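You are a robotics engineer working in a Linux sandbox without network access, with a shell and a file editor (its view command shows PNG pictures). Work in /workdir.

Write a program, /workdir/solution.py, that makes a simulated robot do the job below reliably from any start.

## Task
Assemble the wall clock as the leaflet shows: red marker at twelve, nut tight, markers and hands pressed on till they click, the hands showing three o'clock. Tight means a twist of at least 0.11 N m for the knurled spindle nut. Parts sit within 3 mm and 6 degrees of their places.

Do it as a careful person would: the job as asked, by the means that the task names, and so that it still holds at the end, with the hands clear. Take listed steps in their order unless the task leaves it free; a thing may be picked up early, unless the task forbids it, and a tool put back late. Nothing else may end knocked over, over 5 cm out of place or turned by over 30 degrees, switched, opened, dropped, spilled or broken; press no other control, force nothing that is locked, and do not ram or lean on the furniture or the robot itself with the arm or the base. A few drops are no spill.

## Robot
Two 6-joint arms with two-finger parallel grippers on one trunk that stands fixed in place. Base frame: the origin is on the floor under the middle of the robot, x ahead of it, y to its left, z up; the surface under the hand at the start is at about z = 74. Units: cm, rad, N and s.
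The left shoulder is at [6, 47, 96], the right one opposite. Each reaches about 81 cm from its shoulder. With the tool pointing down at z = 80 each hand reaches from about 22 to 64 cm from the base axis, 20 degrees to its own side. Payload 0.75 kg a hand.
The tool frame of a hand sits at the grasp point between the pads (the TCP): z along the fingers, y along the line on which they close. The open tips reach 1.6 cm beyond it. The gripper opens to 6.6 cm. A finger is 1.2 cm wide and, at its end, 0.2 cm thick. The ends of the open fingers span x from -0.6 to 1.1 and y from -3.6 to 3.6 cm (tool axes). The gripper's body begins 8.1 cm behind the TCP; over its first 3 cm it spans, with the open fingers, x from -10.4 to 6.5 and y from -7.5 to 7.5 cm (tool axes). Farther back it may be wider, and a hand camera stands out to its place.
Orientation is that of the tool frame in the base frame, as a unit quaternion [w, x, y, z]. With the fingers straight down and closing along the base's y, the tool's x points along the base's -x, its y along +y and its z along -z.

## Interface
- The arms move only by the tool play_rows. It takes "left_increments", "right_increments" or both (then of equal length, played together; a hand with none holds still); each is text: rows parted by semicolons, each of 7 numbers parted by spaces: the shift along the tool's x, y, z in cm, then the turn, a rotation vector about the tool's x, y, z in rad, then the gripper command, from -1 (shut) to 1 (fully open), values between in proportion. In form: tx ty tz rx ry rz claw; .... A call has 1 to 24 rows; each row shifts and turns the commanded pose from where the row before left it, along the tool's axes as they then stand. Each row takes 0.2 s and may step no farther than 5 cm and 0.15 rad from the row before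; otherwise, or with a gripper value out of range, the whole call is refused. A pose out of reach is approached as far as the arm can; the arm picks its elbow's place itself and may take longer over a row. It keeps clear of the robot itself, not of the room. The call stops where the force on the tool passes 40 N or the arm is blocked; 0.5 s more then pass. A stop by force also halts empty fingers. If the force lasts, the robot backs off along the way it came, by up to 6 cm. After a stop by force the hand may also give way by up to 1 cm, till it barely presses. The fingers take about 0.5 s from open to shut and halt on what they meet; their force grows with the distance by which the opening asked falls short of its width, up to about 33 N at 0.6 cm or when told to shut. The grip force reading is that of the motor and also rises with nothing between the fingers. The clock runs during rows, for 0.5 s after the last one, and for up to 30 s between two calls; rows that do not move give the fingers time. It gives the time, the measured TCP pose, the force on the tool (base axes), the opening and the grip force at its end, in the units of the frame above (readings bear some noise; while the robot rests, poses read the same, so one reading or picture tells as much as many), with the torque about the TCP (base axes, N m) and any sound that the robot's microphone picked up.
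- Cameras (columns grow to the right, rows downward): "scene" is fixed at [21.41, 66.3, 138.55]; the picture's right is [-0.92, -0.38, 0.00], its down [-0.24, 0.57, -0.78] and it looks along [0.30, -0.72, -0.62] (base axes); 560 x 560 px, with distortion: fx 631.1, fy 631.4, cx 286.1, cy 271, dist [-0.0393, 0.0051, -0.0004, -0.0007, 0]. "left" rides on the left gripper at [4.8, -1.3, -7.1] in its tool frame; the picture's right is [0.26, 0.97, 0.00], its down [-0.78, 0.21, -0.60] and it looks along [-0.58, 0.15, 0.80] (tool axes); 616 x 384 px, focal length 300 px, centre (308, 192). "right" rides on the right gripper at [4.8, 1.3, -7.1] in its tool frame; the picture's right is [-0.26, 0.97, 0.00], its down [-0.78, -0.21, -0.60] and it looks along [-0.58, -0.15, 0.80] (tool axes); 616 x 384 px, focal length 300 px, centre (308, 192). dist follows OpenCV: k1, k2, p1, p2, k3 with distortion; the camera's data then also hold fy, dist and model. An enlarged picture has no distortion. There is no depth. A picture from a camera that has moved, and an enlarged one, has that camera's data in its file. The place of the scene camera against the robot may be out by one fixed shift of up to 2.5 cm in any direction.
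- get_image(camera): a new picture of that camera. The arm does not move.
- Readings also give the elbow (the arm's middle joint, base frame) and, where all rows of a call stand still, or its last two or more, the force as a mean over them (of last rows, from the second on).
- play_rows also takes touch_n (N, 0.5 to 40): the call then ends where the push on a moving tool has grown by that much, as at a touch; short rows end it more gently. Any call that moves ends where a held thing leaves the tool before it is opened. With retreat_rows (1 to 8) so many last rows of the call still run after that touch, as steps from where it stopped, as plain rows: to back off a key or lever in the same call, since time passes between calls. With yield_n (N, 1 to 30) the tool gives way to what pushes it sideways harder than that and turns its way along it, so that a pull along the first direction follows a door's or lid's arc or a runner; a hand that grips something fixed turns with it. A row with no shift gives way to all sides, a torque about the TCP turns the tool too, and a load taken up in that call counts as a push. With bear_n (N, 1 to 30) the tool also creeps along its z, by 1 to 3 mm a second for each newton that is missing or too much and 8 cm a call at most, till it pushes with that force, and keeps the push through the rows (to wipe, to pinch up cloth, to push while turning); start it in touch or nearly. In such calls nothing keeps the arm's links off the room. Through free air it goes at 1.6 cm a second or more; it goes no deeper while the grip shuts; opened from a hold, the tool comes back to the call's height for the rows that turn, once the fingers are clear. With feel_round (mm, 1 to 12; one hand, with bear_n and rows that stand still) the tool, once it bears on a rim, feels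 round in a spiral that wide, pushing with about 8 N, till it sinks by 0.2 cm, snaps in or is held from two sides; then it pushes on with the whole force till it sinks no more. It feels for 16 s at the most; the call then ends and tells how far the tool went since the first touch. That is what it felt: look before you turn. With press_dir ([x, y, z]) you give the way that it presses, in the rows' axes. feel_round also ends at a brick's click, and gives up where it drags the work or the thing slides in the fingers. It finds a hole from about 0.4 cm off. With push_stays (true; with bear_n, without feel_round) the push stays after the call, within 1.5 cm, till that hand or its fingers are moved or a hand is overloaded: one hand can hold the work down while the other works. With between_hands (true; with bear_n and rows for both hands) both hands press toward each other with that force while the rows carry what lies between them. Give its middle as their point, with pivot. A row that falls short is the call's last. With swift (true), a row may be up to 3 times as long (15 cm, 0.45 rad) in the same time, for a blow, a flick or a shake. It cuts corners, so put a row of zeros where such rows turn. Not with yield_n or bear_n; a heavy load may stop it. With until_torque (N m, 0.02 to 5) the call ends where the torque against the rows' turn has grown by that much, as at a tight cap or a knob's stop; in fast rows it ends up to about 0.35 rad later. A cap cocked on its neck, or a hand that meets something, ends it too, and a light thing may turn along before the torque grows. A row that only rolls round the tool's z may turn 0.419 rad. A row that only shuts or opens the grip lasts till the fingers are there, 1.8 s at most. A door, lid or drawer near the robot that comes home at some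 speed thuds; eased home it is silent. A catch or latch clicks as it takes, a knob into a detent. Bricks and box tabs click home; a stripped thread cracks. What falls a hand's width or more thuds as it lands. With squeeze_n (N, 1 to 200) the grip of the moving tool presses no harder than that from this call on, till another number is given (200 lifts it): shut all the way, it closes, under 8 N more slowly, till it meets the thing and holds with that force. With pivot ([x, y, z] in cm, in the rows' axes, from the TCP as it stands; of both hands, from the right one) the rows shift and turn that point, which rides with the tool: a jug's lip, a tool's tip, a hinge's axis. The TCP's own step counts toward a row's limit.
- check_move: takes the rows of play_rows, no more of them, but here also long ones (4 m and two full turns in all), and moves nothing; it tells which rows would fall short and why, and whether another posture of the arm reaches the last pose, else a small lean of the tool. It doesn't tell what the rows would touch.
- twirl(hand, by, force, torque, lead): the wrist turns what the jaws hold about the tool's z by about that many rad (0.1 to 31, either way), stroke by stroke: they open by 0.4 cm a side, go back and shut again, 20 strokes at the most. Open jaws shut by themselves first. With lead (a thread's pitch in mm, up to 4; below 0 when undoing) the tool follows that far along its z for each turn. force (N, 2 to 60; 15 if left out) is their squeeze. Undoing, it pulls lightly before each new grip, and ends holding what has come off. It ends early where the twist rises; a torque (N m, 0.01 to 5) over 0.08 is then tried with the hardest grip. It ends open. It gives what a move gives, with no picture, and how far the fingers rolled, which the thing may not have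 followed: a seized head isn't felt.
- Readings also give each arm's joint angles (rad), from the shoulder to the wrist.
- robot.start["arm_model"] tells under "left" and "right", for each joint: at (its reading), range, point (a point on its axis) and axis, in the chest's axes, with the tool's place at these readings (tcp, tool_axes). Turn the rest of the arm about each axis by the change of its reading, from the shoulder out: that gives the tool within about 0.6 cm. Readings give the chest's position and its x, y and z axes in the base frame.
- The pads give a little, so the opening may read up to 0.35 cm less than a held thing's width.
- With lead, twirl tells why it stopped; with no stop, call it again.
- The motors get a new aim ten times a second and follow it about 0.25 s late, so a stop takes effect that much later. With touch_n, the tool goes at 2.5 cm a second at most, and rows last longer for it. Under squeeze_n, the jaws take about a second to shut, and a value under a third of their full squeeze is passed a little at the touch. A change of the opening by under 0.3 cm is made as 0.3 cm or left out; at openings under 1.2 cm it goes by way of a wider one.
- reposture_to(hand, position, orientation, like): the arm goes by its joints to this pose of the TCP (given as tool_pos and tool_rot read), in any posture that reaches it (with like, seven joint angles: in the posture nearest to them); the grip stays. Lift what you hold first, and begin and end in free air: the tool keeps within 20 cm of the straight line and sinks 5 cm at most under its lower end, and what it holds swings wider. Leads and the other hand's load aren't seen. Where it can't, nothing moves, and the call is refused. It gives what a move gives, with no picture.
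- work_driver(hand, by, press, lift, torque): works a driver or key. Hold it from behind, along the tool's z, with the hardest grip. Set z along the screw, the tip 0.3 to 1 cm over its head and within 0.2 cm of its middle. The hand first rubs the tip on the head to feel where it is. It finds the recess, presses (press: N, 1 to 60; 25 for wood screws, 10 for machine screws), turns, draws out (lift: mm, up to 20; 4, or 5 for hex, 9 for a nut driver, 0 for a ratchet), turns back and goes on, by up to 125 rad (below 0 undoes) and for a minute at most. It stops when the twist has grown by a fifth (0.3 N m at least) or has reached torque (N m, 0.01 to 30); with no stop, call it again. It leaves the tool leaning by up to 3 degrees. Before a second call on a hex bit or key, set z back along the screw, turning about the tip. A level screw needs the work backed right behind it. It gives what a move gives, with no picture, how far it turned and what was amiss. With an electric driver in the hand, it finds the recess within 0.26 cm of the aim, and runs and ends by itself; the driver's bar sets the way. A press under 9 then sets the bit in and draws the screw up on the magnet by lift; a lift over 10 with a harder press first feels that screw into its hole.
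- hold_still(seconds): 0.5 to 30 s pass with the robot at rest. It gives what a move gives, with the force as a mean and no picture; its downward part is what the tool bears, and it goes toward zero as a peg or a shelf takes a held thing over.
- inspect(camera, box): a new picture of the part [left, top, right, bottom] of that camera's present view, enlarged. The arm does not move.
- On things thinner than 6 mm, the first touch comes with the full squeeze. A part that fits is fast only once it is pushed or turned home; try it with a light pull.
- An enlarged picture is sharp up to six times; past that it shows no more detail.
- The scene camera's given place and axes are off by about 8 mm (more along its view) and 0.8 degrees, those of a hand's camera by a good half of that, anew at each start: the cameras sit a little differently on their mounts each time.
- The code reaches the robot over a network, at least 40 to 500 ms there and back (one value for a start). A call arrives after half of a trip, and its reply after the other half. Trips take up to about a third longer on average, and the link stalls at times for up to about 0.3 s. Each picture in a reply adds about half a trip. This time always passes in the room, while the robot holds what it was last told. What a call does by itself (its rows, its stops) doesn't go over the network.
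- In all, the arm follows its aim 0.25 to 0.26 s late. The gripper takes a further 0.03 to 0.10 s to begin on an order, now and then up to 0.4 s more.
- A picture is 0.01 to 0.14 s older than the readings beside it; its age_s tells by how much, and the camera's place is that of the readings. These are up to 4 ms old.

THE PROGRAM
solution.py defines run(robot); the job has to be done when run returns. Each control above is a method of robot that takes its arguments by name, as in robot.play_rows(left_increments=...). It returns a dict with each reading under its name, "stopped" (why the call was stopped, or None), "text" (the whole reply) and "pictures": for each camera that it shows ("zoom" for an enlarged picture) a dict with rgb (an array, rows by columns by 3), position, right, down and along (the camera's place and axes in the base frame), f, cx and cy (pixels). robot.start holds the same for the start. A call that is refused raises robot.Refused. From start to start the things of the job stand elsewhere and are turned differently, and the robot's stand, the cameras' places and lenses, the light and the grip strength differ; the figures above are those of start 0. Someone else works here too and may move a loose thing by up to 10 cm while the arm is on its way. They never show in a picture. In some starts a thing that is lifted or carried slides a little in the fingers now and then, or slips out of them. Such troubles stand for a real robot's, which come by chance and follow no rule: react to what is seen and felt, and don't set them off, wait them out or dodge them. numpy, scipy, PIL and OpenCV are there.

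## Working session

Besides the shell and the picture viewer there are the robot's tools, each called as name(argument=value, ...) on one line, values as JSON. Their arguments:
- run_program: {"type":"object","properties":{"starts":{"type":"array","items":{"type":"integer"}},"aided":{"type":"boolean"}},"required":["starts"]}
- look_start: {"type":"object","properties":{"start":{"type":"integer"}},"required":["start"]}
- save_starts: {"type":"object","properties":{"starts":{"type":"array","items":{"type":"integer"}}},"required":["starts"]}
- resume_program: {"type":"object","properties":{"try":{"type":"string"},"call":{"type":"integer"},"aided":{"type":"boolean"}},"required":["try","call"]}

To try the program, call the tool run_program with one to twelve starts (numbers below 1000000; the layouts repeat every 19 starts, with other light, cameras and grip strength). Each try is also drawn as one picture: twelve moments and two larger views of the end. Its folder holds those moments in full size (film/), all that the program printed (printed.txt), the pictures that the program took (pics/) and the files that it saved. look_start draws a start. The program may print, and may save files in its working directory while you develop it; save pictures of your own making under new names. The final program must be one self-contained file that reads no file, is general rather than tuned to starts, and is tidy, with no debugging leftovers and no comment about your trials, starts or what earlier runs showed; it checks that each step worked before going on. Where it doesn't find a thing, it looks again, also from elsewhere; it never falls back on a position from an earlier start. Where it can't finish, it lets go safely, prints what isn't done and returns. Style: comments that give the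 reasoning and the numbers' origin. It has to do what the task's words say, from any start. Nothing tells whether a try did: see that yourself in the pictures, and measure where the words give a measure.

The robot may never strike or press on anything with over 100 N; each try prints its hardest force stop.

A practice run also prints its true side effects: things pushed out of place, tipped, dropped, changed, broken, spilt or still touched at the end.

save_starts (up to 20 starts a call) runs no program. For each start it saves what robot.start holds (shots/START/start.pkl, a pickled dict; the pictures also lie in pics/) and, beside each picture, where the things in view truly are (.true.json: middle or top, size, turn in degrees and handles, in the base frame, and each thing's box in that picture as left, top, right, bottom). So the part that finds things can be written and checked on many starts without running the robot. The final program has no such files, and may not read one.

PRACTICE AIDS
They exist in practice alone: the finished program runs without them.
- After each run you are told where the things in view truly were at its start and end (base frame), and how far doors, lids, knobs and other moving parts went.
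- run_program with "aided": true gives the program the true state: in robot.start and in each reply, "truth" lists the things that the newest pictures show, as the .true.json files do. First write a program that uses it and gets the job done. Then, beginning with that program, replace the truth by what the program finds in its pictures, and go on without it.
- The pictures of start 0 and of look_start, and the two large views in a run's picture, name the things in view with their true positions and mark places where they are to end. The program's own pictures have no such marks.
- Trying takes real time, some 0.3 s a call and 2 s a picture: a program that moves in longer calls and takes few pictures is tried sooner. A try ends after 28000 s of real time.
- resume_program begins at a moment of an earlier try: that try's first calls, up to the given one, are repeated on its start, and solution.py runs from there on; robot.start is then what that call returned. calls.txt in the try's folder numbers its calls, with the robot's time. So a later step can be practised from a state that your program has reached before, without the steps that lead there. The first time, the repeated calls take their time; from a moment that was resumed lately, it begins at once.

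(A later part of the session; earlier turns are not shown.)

run_program(starts=[4,6,9,12,13,14,15,16,17,18], aided=true)

```text
start 4: the program ran to its end; ended at 1274 s after 1014 calls; force stops 0; side effects: none; picture: runs/043_start4/film.png
truly, at the start (base frame, cm): terrazzo clock dial middle [39.9, 1.3, 77.9], turned 100.0 degrees; centre rosette middle [62.0, 17.6, 76.3], turned -89.0 degrees; round hour marker middle [45.9, 19.9, 76.6], turned -89.0 degrees; round hour marker middle [40.1, 28.9, 75.7], turned 152.0 degrees; yellow square hour marker middle [55.1, 33.4, 75.8], turned 62.0 degrees; round hour marker middle [51.4, 19.9, 76.6], turned -89.0 degrees; round hour marker middle [56.0, 24.2, 75.7], turned -81.0 degrees; green square hour marker middle [51.9, -17.0, 76.6], turned -89.0 degrees; round hour marker middle [43.5, -14.1, 75.7], turned 11.0 degrees; round hour marker middle [38.7, -21.8, 75.7], turned -20.0 degrees; blue square hour marker middle [40.9, 24.0, 75.8], turned 46.0 degrees; round hour marker middle [52.0, -22.2, 76.6], turned -89.0 degrees; round hour marker middle [56.6, -28.2, 75.7], turned 168.0 degrees; red square hour marker middle [42.8, -24.2, 75.8], turned -171.0 degrees; knurled spindle nut middle [61.9, 26.1, 76.4], turned -89.0 degrees; short hour hand middle [63.2, -12.7, 76.3], turned -54.0 degrees
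truly, at the end (base frame, cm): terrazzo clock dial middle [39.9, 1.2, 77.9], turned 100.0 degrees; centre rosette middle [39.9, 1.2, 77.8], turned -41.0 degrees; round hour marker middle [43.0, 9.7, 77.7], turned -105.0 degrees; round hour marker middle [31.5, 4.3, 77.4], turned 80.0 degrees; yellow square hour marker middle [38.4, 10.1, 77.6], turned -170.0 degrees; round hour marker middle [46.8, 7.0, 77.8], turned -89.0 degrees; round hour marker middle [33.0, -4.5, 77.4], turned 156.0 degrees; green square hour marker middle [48.8, 2.8, 77.8], turned -80.0 degrees; round hour marker middle [45.7, -5.7, 77.7], turned -155.0 degrees; round hour marker middle [36.8, -7.2, 77.5], turned 145.0 degrees; blue square hour marker middle [41.4, -7.6, 77.6], turned 10.0 degrees; round hour marker middle [48.3, -1.9, 77.8], turned -109.0 degrees; round hour marker middle [34.1, 8.2, 77.4], turned -115.0 degrees; red square hour marker middle [31.0, -0.3, 77.4], turned -80.0 degrees; knurled spindle nut middle [39.9, 1.2, 78.7], turned -112.0 degrees; short hour hand middle [39.6, 2.7, 79.7], turned 100.0 degrees
550 Trying again (round): it can't be fitted as it is held
1014 The clock is assembled and shows three o'clock.
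calls 1014 robot s 1274.1 real 2022 cpu 119

start 6: the program ran to its end; ended at 1846 s after 1090 calls; force stops 0; side effects: none; picture: runs/043_start6/film.png
truly, at the start (base frame, cm): terrazzo clock dial middle [44.9, 1.4, 78.0], turned 2.0 degrees; centre rosette middle [61.6, 13.9, 76.3], turned -90.0 degrees; round hour marker middle [45.6, 16.3, 76.6], turned -90.0 degrees; round hour marker middle [47.6, 31.3, 75.7], turned -98.0 degrees; yellow square hour marker middle [53.1, 30.2, 75.8], turned 153.0 degrees; round hour marker middle [51.1, 16.4, 76.6], turned -90.0 degrees; round hour marker middle [55.4, 24.5, 75.7], turned -34.0 degrees; green square hour marker middle [51.2, -17.2, 75.8], turned 176.0 degrees; round hour marker middle [38.6, -17.7, 75.7], turned 143.0 degrees; round hour marker middle [41.9, -21.2, 75.7], turned 143.0 degrees; blue square hour marker middle [38.6, 20.6, 75.8], turned 150.0 degrees; round hour marker middle [51.2, -25.8, 76.6], turned -90.0 degrees; round hour marker middle [54.6, -30.5, 75.7], turned -15.0 degrees; red square hour marker middle [45.7, -31.1, 76.6], turned -90.0 degrees; knurled spindle nut middle [61.6, 22.4, 76.4], turned -90.0 degrees; short hour hand middle [62.6, -16.4, 76.3], turned -55.0 degrees
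truly, at the end (base frame, cm): terrazzo clock dial middle [44.8, 1.4, 78.0], turned 2.0 degrees; centre rosette middle [44.8, 1.4, 77.9], turned -64.0 degrees; round hour marker middle [52.5, 6.1, 77.7], turned -43.0 degrees; round hour marker middle [40.6, -6.6, 77.7], turned -179.0 degrees; yellow square hour marker middle [53.8, 1.6, 77.7], turned 92.0 degrees; round hour marker middle [37.2, -3.4, 77.7], turned -155.0 degrees; round hour marker middle [49.1, 9.3, 77.7], turned 51.0 degrees; green square hour marker middle [45.1, -7.6, 77.7], turned -90.0 degrees; round hour marker middle [52.8, -2.9, 77.7], turned -78.0 degrees; round hour marker middle [49.6, -6.3, 77.7], turned -63.0 degrees; blue square hour marker middle [35.8, 1.1, 77.7], turned 93.0 degrees; round hour marker middle [36.9, 5.6, 77.7], turned -99.0 degrees; round hour marker middle [40.1, 9.0, 77.7], turned -130.0 degrees; red square hour marker middle [44.6, 10.3, 77.7], turned -88.0 degrees; knurled spindle nut middle [44.8, 1.4, 78.8], turned -136.0 degrees; short hour hand middle [46.4, 1.4, 79.9], turned 2.0 degrees
892 Trying again (nut): it slipped out of the fingers
964 Trying again (hour hand): it can't be fitted as it is held
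1090 The clock is assembled and shows three o'clock.
calls 1090 robot s 1845.9 real 2825 cpu 117

start 9: the program ran to its end; ended at 1508 s after 869 calls; force stops 0; side effects: none; picture: runs/043_start9/film.png
truly, at the start (base frame, cm): terrazzo clock dial middle [43.3, -6.3, 77.9], turned 6.0 degrees; centre rosette middle [67.3, 6.8, 76.3], turned -91.0 degrees; round hour marker middle [47.1, 8.8, 75.7], turned -71.0 degrees; round hour marker middle [47.5, 27.5, 75.7], turned 97.0 degrees; yellow square hour marker middle [62.3, 24.1, 75.8], turned 62.0 degrees; round hour marker middle [56.8, 9.4, 76.6], turned -91.0 degrees; round hour marker middle [61.8, 16.5, 75.7], turned -120.0 degrees; green square hour marker middle [56.5, -27.6, 76.6], turned -91.0 degrees; round hour marker middle [42.3, -28.8, 75.7], turned -20.0 degrees; round hour marker middle [43.1, -32.1, 75.7], turned 1.0 degrees; blue square hour marker middle [47.7, 18.9, 75.8], turned 95.0 degrees; round hour marker middle [56.4, -32.8, 76.6], turned -91.0 degrees; round hour marker middle [56.4, -38.0, 76.6], turned -91.0 degrees; red square hour marker middle [43.3, -36.2, 75.8], turned 40.0 degrees; knurled spindle nut middle [67.4, 15.3, 76.4], turned -91.0 degrees; short hour hand middle [67.9, -23.4, 76.3], turned -56.0 degrees
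truly, at the end (base frame, cm): terrazzo clock dial middle [43.2, -6.3, 77.9], turned 7.0 degrees; centre rosette middle [67.3, 6.8, 76.3], turned -91.0 degrees; yellow square hour marker middle [52.2, -5.3, 77.9], turned 97.0 degrees; round hour marker middle [50.4, -0.9, 77.8], turned -58.0 degrees; green square hour marker middle [44.3, -15.3, 77.6], turned 7.0 degrees; round hour marker middle [36.0, -11.7, 77.3], turned -20.0 degrees; round hour marker middle [39.7, -14.6, 77.4], turned 167.0 degrees; round hour marker middle [48.6, -13.5, 77.7], turned -49.0 degrees; round hour marker middle [51.5, -9.9, 77.8], turned -19.0 degrees; knurled spindle nut middle [62.2, 23.4, 75.4], turned -150.0 degrees; short hour hand middle [67.9, -23.4, 76.3], turned -56.0 degrees; long minute hand middle [68.1, -36.2, 76.5], turned -156.0 degrees
732 Trying again (rosette): there is no room to take it
747 Trying again (rosette): there is no room to take it
760 Trying again (rosette): there is no room to take it
773 Trying again (rosette): there is no room to take it
785 Trying again (rosette): there is no room to take it
797 Trying again (rosette): there is no room to take it
810 Trying again (rosette): there is no room to take it
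823 Trying again (rosette): there is no room to take it
836 Trying again (rosette): there is no room to take it
854 Trying again (rosette): there is no room to take it
867 Trying again (rosette): there is no room to take it
867 Giving up: too many mishaps in one step
869 Not done: orange rosette, brass nut, black hour hand, teal minute hand
calls 869 robot s 1507.8 real 1982 cpu 135

start 12: the program ran to its end; ended at 1357 s after 1041 calls; force stops 0; side effects: none; picture: runs/043_start12/film.png
truly, at the start (base frame, cm): terrazzo clock dial middle [49.1, -8.6, 78.0], turned -89.0 degrees; centre rosette middle [61.3, 7.6, 76.3], turned -89.0 degrees; round hour marker middle [40.6, 9.0, 75.7], turned 64.0 degrees; round hour marker middle [42.7, 24.8, 75.7], turned 13.0 degrees; yellow square hour marker middle [54.4, 23.6, 75.8], turned -128.0 degrees; round hour marker middle [51.5, 6.3, 75.7], turned -173.0 degrees; round hour marker middle [54.5, 14.1, 75.7], turned 180.0 degrees; green square hour marker middle [51.4, -27.1, 76.6], turned -89.0 degrees; round hour marker middle [41.6, -24.9, 75.7], turned 33.0 degrees; round hour marker middle [40.5, -30.7, 75.7], turned -88.0 degrees; blue square hour marker middle [39.8, 19.2, 75.8], turned -71.0 degrees; round hour marker middle [51.5, -32.3, 76.6], turned -89.0 degrees; round hour marker middle [55.8, -36.9, 75.7], turned -24.0 degrees; red square hour marker middle [40.1, -34.1, 75.8], turned -178.0 degrees; knurled spindle nut middle [61.2, 16.1, 76.4], turned -89.0 degrees; short hour hand middle [62.7, -22.6, 76.3], turned -54.0 degrees
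truly, at the end (base frame, cm): terrazzo clock dial middle [49.1, -8.6, 78.0], turned -89.0 degrees; centre rosette middle [49.2, -8.7, 77.9], turned 25.0 degrees; round hour marker middle [53.5, -0.7, 77.7], turned 154.0 degrees; round hour marker middle [41.3, -4.2, 77.7], turned 168.0 degrees; yellow square hour marker middle [49.3, -17.6, 77.7], turned -90.0 degrees; round hour marker middle [44.7, -16.5, 77.7], turned 178.0 degrees; round hour marker middle [41.4, -13.2, 77.7], turned 78.0 degrees; green square hour marker middle [40.1, -8.8, 77.7], turned -89.0 degrees; round hour marker middle [53.7, -16.3, 77.7], turned 176.0 degrees; round hour marker middle [56.8, -4.0, 77.7], turned 157.0 degrees; blue square hour marker middle [49.0, 0.4, 77.7], turned 92.0 degrees; round hour marker middle [44.5, -0.9, 77.7], turned -8.0 degrees; round hour marker middle [57.0, -13.0, 77.7], turned -55.0 degrees; red square hour marker middle [58.1, -8.5, 77.7], turned -89.0 degrees; knurled spindle nut middle [49.1, -8.6, 78.8], turned -67.0 degrees; short hour hand middle [49.2, -10.1, 79.9], turned -88.0 degrees
389 Trying again (round): it is no longer where it was
1041 The clock is assembled and shows three o'clock.
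calls 1041 robot s 1356.5 real 1995 cpu 138

start 13: the program ran to its end; ended at 1371 s after 852 calls; force stops 0; side effects: none; picture: runs/043_start13/film.png
truly, at the start (base frame, cm): terrazzo clock dial middle [41.0, -1.8, 78.0], turned -66.0 degrees; centre rosette middle [61.0, 14.3, 76.3], turned -91.0 degrees; round hour marker middle [34.6, 22.7, 75.2], turned 142.0 degrees; round hour marker middle [42.5, 32.4, 75.7], turned -56.0 degrees; yellow square hour marker middle [50.7, 31.2, 75.8], turned -29.0 degrees; round hour marker middle [50.5, 16.9, 76.6], turned -91.0 degrees; round hour marker middle [50.6, 22.1, 76.6], turned -91.0 degrees; green square hour marker middle [50.2, -20.1, 76.6], turned -91.0 degrees; round hour marker middle [44.7, -20.1, 76.6], turned -91.0 degrees; round hour marker middle [41.3, -25.8, 75.7], turned -133.0 degrees; blue square hour marker middle [36.3, 24.1, 75.8], turned 140.0 degrees; round hour marker middle [50.1, -25.3, 76.6], turned -91.0 degrees; round hour marker middle [55.0, -29.2, 75.7], turned -29.0 degrees; red square hour marker middle [37.9, -29.1, 75.8], turned -25.0 degrees; knurled spindle nut middle [61.1, 22.8, 76.4], turned -91.0 degrees; short hour hand middle [61.6, -16.0, 76.3], turned -56.0 degrees
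truly, at the end (base frame, cm): terrazzo clock dial middle [41.1, -1.8, 78.0], turned -66.0 degrees; centre rosette middle [61.0, 14.3, 76.3], turned -91.0 degrees; round hour marker middle [34.6, 22.7, 75.2], turned 142.0 degrees; round hour marker middle [40.2, -10.7, 77.7], turned -179.0 degrees; yellow square hour marker middle [44.8, -9.9, 77.7], turned -66.0 degrees; round hour marker middle [32.1, -0.9, 77.7], turned -93.0 degrees; green square hour marker middle [32.9, -5.5, 77.7], turned -66.0 degrees; round hour marker middle [33.8, 3.5, 77.7], turned -24.0 degrees; blue square hour marker middle [37.3, 6.4, 77.7], turned -155.0 degrees; knurled spindle nut middle [61.1, 22.8, 76.4], turned -91.0 degrees; short hour hand middle [61.6, -16.0, 76.3], turned -56.0 degrees; long minute hand middle [61.8, -28.8, 76.5], turned -156.0 degrees
275 Trying again (square): it is no longer where it was
684 Trying again (round): it is no longer where it was
702 Trying again (round): there is no room to take it
717 Trying again (round): there is no room to take it
735 Trying again (round): there is no room to take it
748 Trying again (round): there is no room to take it
760 Trying again (round): there is no room to take it
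781 Trying again (round): it is no longer where it was
804 Trying again (round): there is no room to take it
820 Trying again (round): there is no room to take it
838 Trying again (round): there is no room to take it
850 Trying again (round): there is no room to take it
850 Giving up: too many mishaps in one step
852 Not done: black round marker, orange rosette, brass nut, black hour hand, teal minute hand
calls 852 robot s 1370.4 real 1987 cpu 145

start 14: the program did not end by itself; ended at 214 s after 171 calls; force stops 0; side effects: none; picture: runs/043_start14/film.png
truly, at the start (base frame, cm): terrazzo clock dial middle [41.1, -8.2, 78.0], turned -163.0 degrees; centre rosette middle [61.3, 9.1, 76.3], turned -89.0 degrees; round hour marker middle [44.8, 7.6, 75.7], turned -132.0 degrees; round hour marker middle [43.7, 29.1, 75.7], turned 86.0 degrees; yellow square hour marker middle [58.4, 25.5, 75.8], turned 168.0 degrees; round hour marker middle [49.8, 7.8, 75.7], turned -91.0 degrees; round hour marker middle [56.0, 15.7, 75.7], turned -177.0 degrees; green square hour marker middle [51.3, -25.6, 76.6], turned -89.0 degrees; round hour marker middle [45.8, -25.7, 76.6], turned -89.0 degrees; round hour marker middle [40.3, -32.6, 75.7], turned -59.0 degrees; blue square hour marker middle [40.8, 20.3, 75.8], turned -86.0 degrees; round hour marker middle [51.4, -30.8, 76.6], turned -89.0 degrees; round hour marker middle [57.6, -33.9, 75.7], turned -64.0 degrees; red square hour marker middle [46.0, -36.1, 76.6], turned -89.0 degrees; knurled spindle nut middle [61.1, 17.6, 76.4], turned -89.0 degrees; short hour hand middle [62.6, -21.2, 76.3], turned -54.0 degrees
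truly, at the end (base frame, cm): terrazzo clock dial middle [41.1, -8.2, 78.0], turned -163.0 degrees; centre rosette middle [61.3, 9.1, 76.3], turned -89.0 degrees; round hour marker middle [44.8, 7.6, 75.7], turned -132.0 degrees; round hour marker middle [43.7, 29.1, 75.7], turned 86.0 degrees; yellow square hour marker middle [58.4, 25.5, 75.8], turned 168.0 degrees; round hour marker middle [49.8, 7.8, 75.7], turned -91.0 degrees; round hour marker middle [56.0, 15.7, 75.7], turned -177.0 degrees; green square hour marker middle [51.3, -25.6, 76.6], turned -89.0 degrees; round hour marker middle [45.8, -25.7, 76.6], turned -89.0 degrees; round hour marker middle [40.3, -32.6, 75.7], turned -59.0 degrees; blue square hour marker middle [40.8, 20.3, 75.8], turned -86.0 degrees; round hour marker middle [51.4, -30.8, 76.6], turned -89.0 degrees; round hour marker middle [57.6, -33.9, 75.7], turned -64.0 degrees; red square hour marker middle [46.0, -36.1, 76.6], turned -89.0 degrees; knurled spindle nut middle [61.1, 17.6, 76.4], turned -89.0 degrees; short hour hand middle [62.6, -21.2, 76.3], turned -54.0 degrees

start 15: the program did not end by itself; ended at 214 s after 183 calls; force stops 0; side effects: none; picture: runs/043_start15/film.png
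truly, at the start (base frame, cm): terrazzo clock dial middle [47.1, -2.5, 78.0], turned 169.0 degrees; centre rosette middle [66.8, 13.0, 76.3], turned -89.0 degrees; round hour marker middle [45.4, 16.5, 75.7], turned -169.0 degrees; round hour marker middle [52.2, 33.7, 75.7], turned -135.0 degrees; yellow square hour marker middle [59.3, 24.4, 75.8], turned -124.0 degrees; round hour marker middle [56.3, 15.4, 76.6], turned -89.0 degrees; round hour marker middle [56.2, 20.6, 76.6], turned -89.0 degrees; green square hour marker middle [56.6, -21.6, 76.6], turned -89.0 degrees; round hour marker middle [46.7, -24.1, 75.7], turned 133.0 degrees; round hour marker middle [43.1, -26.5, 75.7], turned -172.0 degrees; blue square hour marker middle [41.3, 21.4, 75.8], turned 59.0 degrees; round hour marker middle [56.6, -26.8, 76.6], turned -89.0 degrees; round hour marker middle [59.4, -35.1, 75.7], turned -79.0 degrees; red square hour marker middle [47.9, -28.5, 75.8], turned -103.0 degrees; knurled spindle nut middle [66.7, 21.5, 76.4], turned -89.0 degrees; short hour hand middle [67.9, -17.2, 76.3], turned -54.0 degrees
truly, at the end (base frame, cm): terrazzo clock dial middle [47.1, -2.5, 78.0], turned 169.0 degrees; centre rosette middle [66.8, 13.0, 76.3], turned -89.0 degrees; round hour marker middle [45.4, 16.5, 75.7], turned -169.0 degrees; round hour marker middle [52.2, 33.7, 75.7], turned -135.0 degrees; yellow square hour marker middle [59.3, 24.4, 75.8], turned -124.0 degrees; round hour marker middle [56.3, 15.4, 76.6], turned -89.0 degrees; round hour marker middle [56.2, 20.6, 76.6], turned -89.0 degrees; green square hour marker middle [56.6, -21.6, 76.6], turned -89.0 degrees; round hour marker middle [46.7, -24.1, 75.7], turned 133.0 degrees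; round hour marker middle [43.1, -26.5, 75.7], turned -172.0 degrees; blue square hour marker middle [41.3, 21.4, 75.8], turned 59.0 degrees; round hour marker middle [56.6, -26.8, 76.6], turned -89.0 degrees; round hour marker middle [59.4, -35.1, 75.7], turned -79.0 degrees; red square hour marker middle [47.9, -28.5, 75.8], turned -103.0 degrees; knurled spindle nut middle [66.7, 21.5, 76.4], turned -89.0 degrees; short hour hand middle [67.9, -17.2, 76.3], turned -54.0 degrees

start 16: the program ran to its end; ended at 1726 s after 1014 calls; force stops 0; side effects: none; picture: runs/043_start16/film.png
truly, at the start (base frame, cm): terrazzo clock dial middle [39.4, -0.5, 77.9], turned 8.0 degrees; centre rosette middle [61.5, 15.1, 76.3], turned -90.0 degrees; round hour marker middle [44.8, 13.6, 75.7], turned -133.0 degrees; round hour marker middle [45.3, 32.0, 75.7], turned 143.0 degrees; yellow square hour marker middle [54.1, 28.6, 75.8], turned 112.0 degrees; round hour marker middle [51.0, 17.6, 76.6], turned -90.0 degrees; round hour marker middle [51.0, 22.8, 76.6], turned -90.0 degrees; green square hour marker middle [50.7, -19.4, 76.6], turned -90.0 degrees; round hour marker middle [36.2, -19.5, 75.7], turned 150.0 degrees; round hour marker middle [39.1, -25.1, 75.7], turned 80.0 degrees; blue square hour marker middle [39.9, 19.4, 75.8], turned -47.0 degrees; round hour marker middle [50.7, -24.6, 76.6], turned -90.0 degrees; round hour marker middle [53.6, -32.4, 75.7], turned -73.0 degrees; red square hour marker middle [39.6, -29.1, 75.8], turned -101.0 degrees; knurled spindle nut middle [61.5, 23.6, 76.4], turned -90.0 degrees; short hour hand middle [62.1, -15.2, 76.3], turned -55.0 degrees
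truly, at the end (base frame, cm): terrazzo clock dial middle [39.2, -0.5, 77.9], turned 8.0 degrees; centre rosette middle [39.2, -0.5, 77.8], turned -58.0 degrees; round hour marker middle [35.8, -8.8, 77.5], turned 125.0 degrees; round hour marker middle [42.7, 7.8, 77.7], turned -148.0 degrees; yellow square hour marker middle [48.2, 0.7, 77.8], turned 99.0 degrees; round hour marker middle [46.4, 5.0, 77.8], turned -119.0 degrees; round hour marker middle [32.1, -6.0, 77.4], turned -97.0 degrees; green square hour marker middle [40.4, -9.4, 77.6], turned -172.0 degrees; round hour marker middle [47.6, -3.9, 77.8], turned -80.0 degrees; round hour marker middle [30.9, 2.9, 77.4], turned -34.0 degrees; blue square hour marker middle [30.3, -1.7, 77.4], turned 99.0 degrees; round hour marker middle [33.7, 6.6, 77.5], turned -97.0 degrees; round hour marker middle [44.7, -7.6, 77.7], turned -108.0 degrees; red square hour marker middle [38.0, 8.4, 77.6], turned -172.0 degrees; knurled spindle nut middle [39.2, -0.5, 78.7], turned -122.0 degrees; short hour hand middle [40.7, -0.3, 79.8], turned 8.0 degrees
861 Trying again (hour hand): it slipped out of the fingers
1014 The clock is assembled and shows three o'clock.
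calls 1014 robot s 1725.8 real 2272 cpu 156

start 17: the program ran to its end; ended at 1548 s after 950 calls; force stops 0; side effects: none; picture: runs/043_start17/film.png
truly, at the start (base frame, cm): terrazzo clock dial middle [36.7, -12.1, 77.8], turned 100.0 degrees; centre rosette middle [62.4, 7.6, 76.3], turned -90.0 degrees; round hour marker middle [37.7, 12.1, 75.7], turned -31.0 degrees; round hour marker middle [44.9, 27.0, 75.7], turned 33.0 degrees; yellow square hour marker middle [55.9, 18.8, 75.8], turned 16.0 degrees; round hour marker middle [52.5, 5.4, 75.7], turned 44.0 degrees; round hour marker middle [55.9, 14.2, 75.7], turned -107.0 degrees; green square hour marker middle [51.9, -26.9, 76.6], turned -90.0 degrees; round hour marker middle [41.5, -28.1, 75.7], turned 165.0 degrees; round hour marker middle [46.4, -32.1, 76.6], turned -90.0 degrees; blue square hour marker middle [43.1, 17.2, 75.8], turned 76.0 degrees; round hour marker middle [51.9, -32.1, 76.6], turned -90.0 degrees; round hour marker middle [55.4, -38.1, 75.7], turned 145.0 degrees; red square hour marker middle [43.1, -35.2, 75.8], turned 86.0 degrees; knurled spindle nut middle [62.4, 16.1, 76.4], turned -90.0 degrees; short hour hand middle [63.3, -22.6, 76.3], turned -55.0 degrees
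truly, at the end (base frame, cm): terrazzo clock dial middle [36.6, -12.1, 77.8], turned 100.0 degrees; centre rosette middle [36.6, -12.1, 77.7], turned -116.0 degrees; round hour marker middle [39.7, -3.7, 77.7], turned 130.0 degrees; round hour marker middle [29.7, -17.9, 76.9], turned 97.0 degrees; yellow square hour marker middle [35.1, -3.3, 77.4], turned -171.0 degrees; round hour marker middle [42.4, -19.0, 78.0], turned -89.0 degrees; round hour marker middle [45.0, -15.2, 78.2], turned -26.0 degrees; green square hour marker middle [45.4, -10.6, 78.2], turned -170.0 degrees; round hour marker middle [30.9, -5.2, 77.0], turned 5.0 degrees; round hour marker middle [28.2, -9.0, 76.8], turned 126.0 degrees; blue square hour marker middle [38.1, -21.0, 77.6], turned 10.0 degrees; round hour marker middle [43.5, -6.4, 78.1], turned -175.0 degrees; round hour marker middle [33.5, -20.6, 77.2], turned -41.0 degrees; red square hour marker middle [27.8, -13.7, 76.8], turned -82.0 degrees; knurled spindle nut middle [36.5, -12.1, 78.5], turned -35.0 degrees; short hour hand middle [36.2, -10.6, 79.6], turned 100.0 degrees
326 Trying again (square): it has turned in the fingers
950 The clock is assembled and shows three o'clock.
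calls 950 robot s 1548.3 real 2161 cpu 127

start 18: the program ran to its end; ended at 1269 s after 929 calls; force stops 0; side effects: none; picture: runs/043_start18/film.png
truly, at the start (base frame, cm): terrazzo clock dial middle [49.1, -7.5, 78.0], turned -89.0 degrees; centre rosette middle [61.3, 8.7, 76.3], turned -89.0 degrees; round hour marker middle [47.3, 7.5, 75.7], turned 72.0 degrees; round hour marker middle [42.5, 28.1, 75.7], turned -88.0 degrees; yellow square hour marker middle [53.0, 29.7, 75.8], turned 89.0 degrees; round hour marker middle [50.7, 11.0, 76.6], turned -89.0 degrees; round hour marker middle [57.1, 18.2, 75.7], turned 155.0 degrees; green square hour marker middle [51.4, -26.0, 76.6], turned -89.0 degrees; round hour marker middle [37.9, -26.5, 75.7], turned 47.0 degrees; round hour marker middle [42.1, -29.3, 75.7], turned -22.0 degrees; blue square hour marker middle [41.7, 14.8, 75.8], turned -70.0 degrees; round hour marker middle [51.5, -31.2, 76.6], turned -89.0 degrees; round hour marker middle [57.5, -35.0, 75.7], turned 50.0 degrees; red square hour marker middle [41.0, -36.9, 75.8], turned -39.0 degrees; knurled spindle nut middle [61.1, 17.2, 76.4], turned -89.0 degrees; short hour hand middle [62.7, -21.5, 76.3], turned -54.0 degrees
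truly, at the end (base frame, cm): terrazzo clock dial middle [49.0, -7.6, 78.0], turned -89.0 degrees; centre rosette middle [49.0, -7.7, 77.9], turned -90.0 degrees; round hour marker middle [41.3, -12.2, 77.7], turned -69.0 degrees; round hour marker middle [44.3, 0.1, 77.7], turned 156.0 degrees; yellow square hour marker middle [49.2, -16.6, 77.7], turned -179.0 degrees; round hour marker middle [41.1, -3.2, 77.7], turned -113.0 degrees; round hour marker middle [53.3, 0.3, 77.7], turned 102.0 degrees; green square hour marker middle [40.0, -7.7, 77.7], turned -179.0 degrees; round hour marker middle [56.7, -2.9, 77.7], turned -71.0 degrees; round hour marker middle [44.6, -15.5, 77.7], turned 154.0 degrees; blue square hour marker middle [48.8, 1.4, 77.7], turned 91.0 degrees; round hour marker middle [53.6, -15.3, 77.7], turned -115.0 degrees; round hour marker middle [56.9, -11.9, 77.7], turned -115.0 degrees; red square hour marker middle [58.0, -7.4, 77.7], turned -90.0 degrees; knurled spindle nut middle [49.0, -7.6, 78.8], turned -153.0 degrees; short hour hand middle [49.1, -9.1, 79.9], turned -87.0 degrees
624 Trying again (round): it has turned in the fingers
929 The clock is assembled and shows three o'clock.
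calls 929 robot s 1269.0 real 1906 cpu 133
```

```bash
cd /workdir; ls; ls runs | tail -30; wc -l dev/src/*.py; cat dev/wrapper.py; cat dev/build.sh; free -m
```

```text
dev
lg.sh
mont.py
pics
runs
shots
solution.py
start0
tr.sh
037_start4
038_start1
038_start2
038_start3
038_start5
038_start6
038_start7
039_start6
040_start1
040_start3
040_start7
041_start0
041_start10
041_start11
041_start2
041_start5
041_start6
041_start8
041_start9
042_start6
043_start12
043_start13
043_start14
043_start15
043_start16
043_start17
043_start18
043_start4
043_start6
043_start9
  104 dev/src/10_geometry.py
   80 dev/src/20_shapes.py
  195 dev/src/30_view.py
  325 dev/src/40_arm.py
   42 dev/src/45_room.py
  145 dev/src/50_dial.py
  135 dev/src/55_parts.py
  220 dev/src/60_cell.py
  125 dev/src/65_survey.py
  129 dev/src/70_plan.py
  251 dev/src/80_carry.py
  273 dev/src/85_job.py
 2024 total
import sys; sys.path.insert(0,'/workdir/dev')
import probe
def run(robot): probe.job(robot)
#!/bin/bash
cd /workdir/dev; python3 - <<'P'
import glob
open('clock.py','w').write('\n\n\n'.join(open(f).read().strip('\n') for f in sorted(glob.glob('src/*.py')))+'\n')
P
python3 -m py_compile clock.py
               total        used        free      shared  buff/cache   available
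Mem:            3984         359        3379          13         477        3624
Swap:              0           0           0
```

```bash
cd /workdir; cat dev/probe.py; cat lg.sh; cat tr.sh
```

```text
"""Development harness: runs the job of dev/clock.py with logging."""
import sys,os,pickle,time,copy,builtins,traceback,json,glob; sys.path.insert(0,'/workdir/dev')
import clock
from clock import *
np.set_printoptions(precision=2,suppress=True,linewidth=200)
class S: t=0; n=0; log=None; trace=None; score=0; fit=None; truth={}; job=None; pics=[]; pushes=[]; npic=0
def dump(o,name): pickle.dump(o,open(name,'wb'))
def log(*a):
    if S.log: print('%4d %6.1f'%(S.n,S.t),*a,file=S.log,flush=True); print('#',*a,file=S.trace)
def txt(r): return [l for l in r['text'].split('\n') if not l.startswith(('left','right','time','chest')) and l.strip()]
def ints(v): return ' '.join('%d'%x for x in np.round(v))
def true_things(s):
    T={}
    for f in glob.glob(f'/workdir/shots/{s%19}/pics/*.true.json'):
        for t in json.load(open(f))['things']: T[(t['name'],tuple(t['centre']))]=t
    return list(T.values())
class Spy:
    def __init__(s,r,n=0): s.r=r; s.start=r.start; s.Refused=r.Refused; S.n=n
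    def __getattr__(s,k):
        f=getattr(s.r,k)
        def g(**a):
            S.n+=1
            try: r=f(**a)
            except s.Refused as e: log('REFUSED',k,e); raise
            S.t=r.get('time',S.t)
            if r.get('truth') and r.get('pictures'): S.truth=r['truth']
            h=re.findall('heard: .*',r['text'])
            if h: log('   HEARD',h)
            if k=='play_rows':
                ex=[l for l in txt(r) if 'heard' not in l and 'so far' not in l and 'torque grew' not in l]
                if ex: log('   TEXT',ex)
            return r
        return g
def wrap_method(cls,name):
    def deco(f):
        old=getattr(cls,name); setattr(cls,name,lambda self,*a,**k:f(old,self,*a,**k))
    return deco
_os=clock.outline_score
def _score(*a): S.score=_os(*a); return S.score
clock.outline_score=_score
_ls=clock.least_squares
def _lsq(*a,**k): S.fit=_ls(*a,**k); return S.fit
clock.least_squares=_lsq
def _print(*a): log('!!',*a); builtins.print('%d'%S.n,*a)
clock.print=_print
def near_truth(part,T=None):
    T=part.pose if T is None else T
    P=np.vstack(part.pieces); m=apply(T,(P.min(0)+P.max(0))/2); key=part.kind.split()[0]
    ts=[t for t in S.truth if key in t['name'] or key=='minute' and 'long' in t['name']]
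    if not ts: return 'no truth'
    t=min(ts,key=lambda t:norm(t['centre']-m)); return 'vs truth [%s] tilt %d/%d'%(ints((m-t['centre'])*10),angle_between(T[:3,2],UP),t['tilt'])
def keep(tag,view,pieces,T):
    v=copy.copy(view); v.maps={}; S.pics.append((S.n,tag,v,pieces,T))
@wrap_method(Arm,'play')
def _(old,a,aims,**k):
    q0=a.command(); p0=a.tool[:3,3].copy(); a0=a.aim[:3,3].copy(); r=old(a,aims,**k); qc=a.command(); f=lambda v:' '.join('%4d'%x for x in np.round(v))
    if S.trace: print('%4d %s %-7s'%(S.n,a.side[0],sys._getframe(2).f_code.co_name[:7]),'cmd',f((a.aim[:3,3]-a0)*10),'| mv',f((a.tool[:3,3]-p0)*10),'| dqc',f((qc-q0)[:5]*1e3),'| lag',f((qc-a.posture())*1e3),'| F',f(a.force),'q2 %.2f z %.2f w %.2f tq %.2f'%(qc[2],a.grip()[2,3],a.width,a.twist),'snap'*('snap' in a.reply['text']),file=S.trace,flush=True)
    return r
@wrap_method(Arm,'find_fingers')
def _(old,a): r=old(a); log('fingers',a.side,r,'%.2f'%S.score); return r
@wrap_method(Cell,'calibrate')
def _(old,c):
    r=old(c); m=norm(S.fit.fun[:-30].reshape(-1,6),axis=1) if len(S.fit.x)==36 else np.zeros(1)
    log('calibrate',r,len(m),'median %.1f'%np.median(m),np.sort(m)[-3:],'dial',c.dial.pose[:3,3],'tilt %.1f'%angle_between(c.dial.pose[:3,2],UP)); return r
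@wrap_method(Cell,'follow_dial')
def _(old,c,v,*k):
    b=c.dial.pose; r=old(c,v,*k); d=untwist(inv(b)@c.dial.pose)
    if (not r and sys._getframe(2).f_code.co_name!='photograph') or norm(d[:3])>0.2 or deg(norm(d[3:]))>1: log('   dial',r,ints(d[:3]*10),deg(d[3:]).round(1))
    return r
@wrap_method(Survey,'search')
def _(old,s,near=None):
    miss=s.missing(); log('search',near,[p.name for p in miss] if len(miss)<16 else 'all'); r=old(s,near); log('searched',r,len(s.eyes),'views')
    now=S.truth
    if len(miss)==16: S.truth=true_things(int(os.getcwd().split('start')[-1]))
    for p in miss:
        if p.pose is None: log('   MISSING',p.name)
        else: log('   %-21s'%p.name,p.middle().round(1),near_truth(p))
    S.truth=now; return r
@wrap_method(Cell,"see")
def _(old,c,p,v):
    b=p.pose; r=old(c,p,v)
    if sys._getframe(2).f_code.co_name=='take':
        log('   see',r,'moved',ints((p.middle()-p.middle(b))*10),'%.2f'%_os([(v,p.pieces)],p.colour,p.pose),near_truth(p)); keep('see',v,p.pieces,p.pose)
    return r
@wrap_method(Job,'move')
def _(old,j,p,a,hold,stop=None):
    log('  move',p.name,a.side,'from',p.middle().round(1),'tilt %d'%angle_between(p.pose[:3,2],UP),'hold %d'%(angle_between(hold[:3,2],-UP)*np.sign(hold[0,2]+1e-9)),'' if stop is None else 'stopover %s tilt %d'%(stop[:3,3].round(1),angle_between(stop[:3,2],UP)))
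    return old(j,p,a,hold,stop)
@wrap_method(Load,'descend')
def _(old,l,G,pt,*k):
    n=S.n; r=old(l,G,pt,*k); a=l.arm; log('   down',r,((apply(a.grip(),pt)-apply(G,pt))*10).round(1),'F',ints(a.force),'calls',S.n-n,'q2 %.2f'%a.posture()[2]); return r
@wrap_method(Arm,'look')
def _(old,a,*k): S.view=old(a,*k); return S.view
@wrap_method(Load,'measure')
def _(old,l):
    h=l.hold; r=old(l); D=inv(l.hold)@h; v=copy.copy(S.view); v.camera=l.arm.eye; m=l.part.middle(np.eye(4))
    log('   inhand',r,((apply(inv(l.hold),m)-apply(inv(h),m))*10).round(1),deg(untwist(D)[3:]).round(1),'%.2f'%_os([(v,l.part.pieces)],l.part.colour,inv(l.hold)),'w',l.arm.width); keep('hand',v,l.part.pieces,inv(l.hold)); return r
@wrap_method(Arm,'push')
def _(old,a,f): r=old(a,f); S.pushes.append(f); return r
@wrap_method(Load,'enter')
def _(old,l,T,mouth):
    S.pushes=[]; n=S.n; r=old(l,T,mouth); a=l.arm; pt=l.in_grip(-UP*PEG*(l.part.kind in MARKERS)); G=T@l.hold
    log('   enter',((apply(a.grip(),pt)-apply(G,pt))*10).round(1),'F',ints(a.force),'pushes',len(S.pushes),'calls',S.n-n,'q2 %.2f q4 %.2f'%tuple(a.posture()[[2,4]]),'tilt %d'%angle_between(a.grip()[:3,2],-UP),'hour %.0f'%(-heading((inv(l.cell.dial.pose)@T)[:2,3])/30%12)); return r
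@wrap_method(Load,'press')
def _(old,l,forces):
    S.pushes=[]; z=l.arm.grip()[2,3]; r=old(l,forces)
    if forces: log('   press',l.arm.clicked,S.pushes[-1:],'sank %.1f'%((z-l.arm.grip()[2,3])*10))
    return r
@wrap_method(Load,'screw_down')
def _(old,l,h):
    n=S.n; r=old(l,h); log('   screw',r,'calls',S.n-n); return r
@wrap_method(Job,'gauge')
def _(old,j,p):
    T=p.pose
    try: r=old(j,p)
    finally: keep('gauge',S.view,p.pieces,T if p.pose is None else p.pose)
    log('   gauge',np.round(r,2),near_truth(p)); return r
@wrap_method(Job,'fit')
def _(old,j,p):
    save(j,'job_%d.pkl'%S.n); log('FIT',p.name,'try',p.tries+1); return old(j,p)
def save(j,name):
    c=j.cell; r=c.robot; m=j.mishaps; c.robot=j.mishaps=None
    for a in c.arms: a.robot=None
    dump(j,name); c.robot=r; j.mishaps=m
    for a in c.arms: a.robot=r
def load(robot,path):
    st=pickle.load(open('/workdir/shots/0/start.pkl','rb')); now=robot.start
    robot.start={**st,**now,'pictures':st['pictures']}
    j=pickle.load(open(path,'rb')); j.cell.robot=robot; j.mishaps=(Trouble,robot.Refused); j.__dict__.setdefault('unheard',0)
    for a in j.cell.arms: a.robot=robot; a.__dict__.setdefault('catches',0)
    return j
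def job(robot,resume=None):
    S.log=open('log.txt','w'); S.trace=open('trace.txt','w'); t0=time.time(); c0=time.process_time()
    robot=Spy(robot,int(resume.split('_')[-1][:-4]) if resume else 0)
    try:
        if resume:
            j=load(robot,resume)
            try:
                j.work()
            except j.mishaps as e: _print('Giving up',e)
            j.leave(); _print('left',[p.name for p in j.cell.parts if not p.done])
        else: clock.run(robot)
    except Exception: traceback.print_exc(file=sys.stdout); log(traceback.format_exc())
    dump(S.pics,'pics.pkl'); builtins.print('calls',S.n,'robot s',S.t,'real %.0f cpu %.0f'%(time.time()-t0,time.process_time()-c0))
#!/bin/bash
grep -v "TEXT \[\('[^']*so far[^']*'\(, \)\?\)*\]" /workdir/runs/$1/log.txt | awk -v a=${2:-0} -v b=${3:-99999} '$1>=a && $1<=b {$2=""; print}' | sed 's/ marker//; s/black //; s/vs truth //' | cut -c1-${W:-140}
#!/bin/bash
awk -v a=$2 -v b=$3 '$1>=a && $1<=b && $1!="#"' /workdir/runs/$1/trace.txt | tr -s ' '
```

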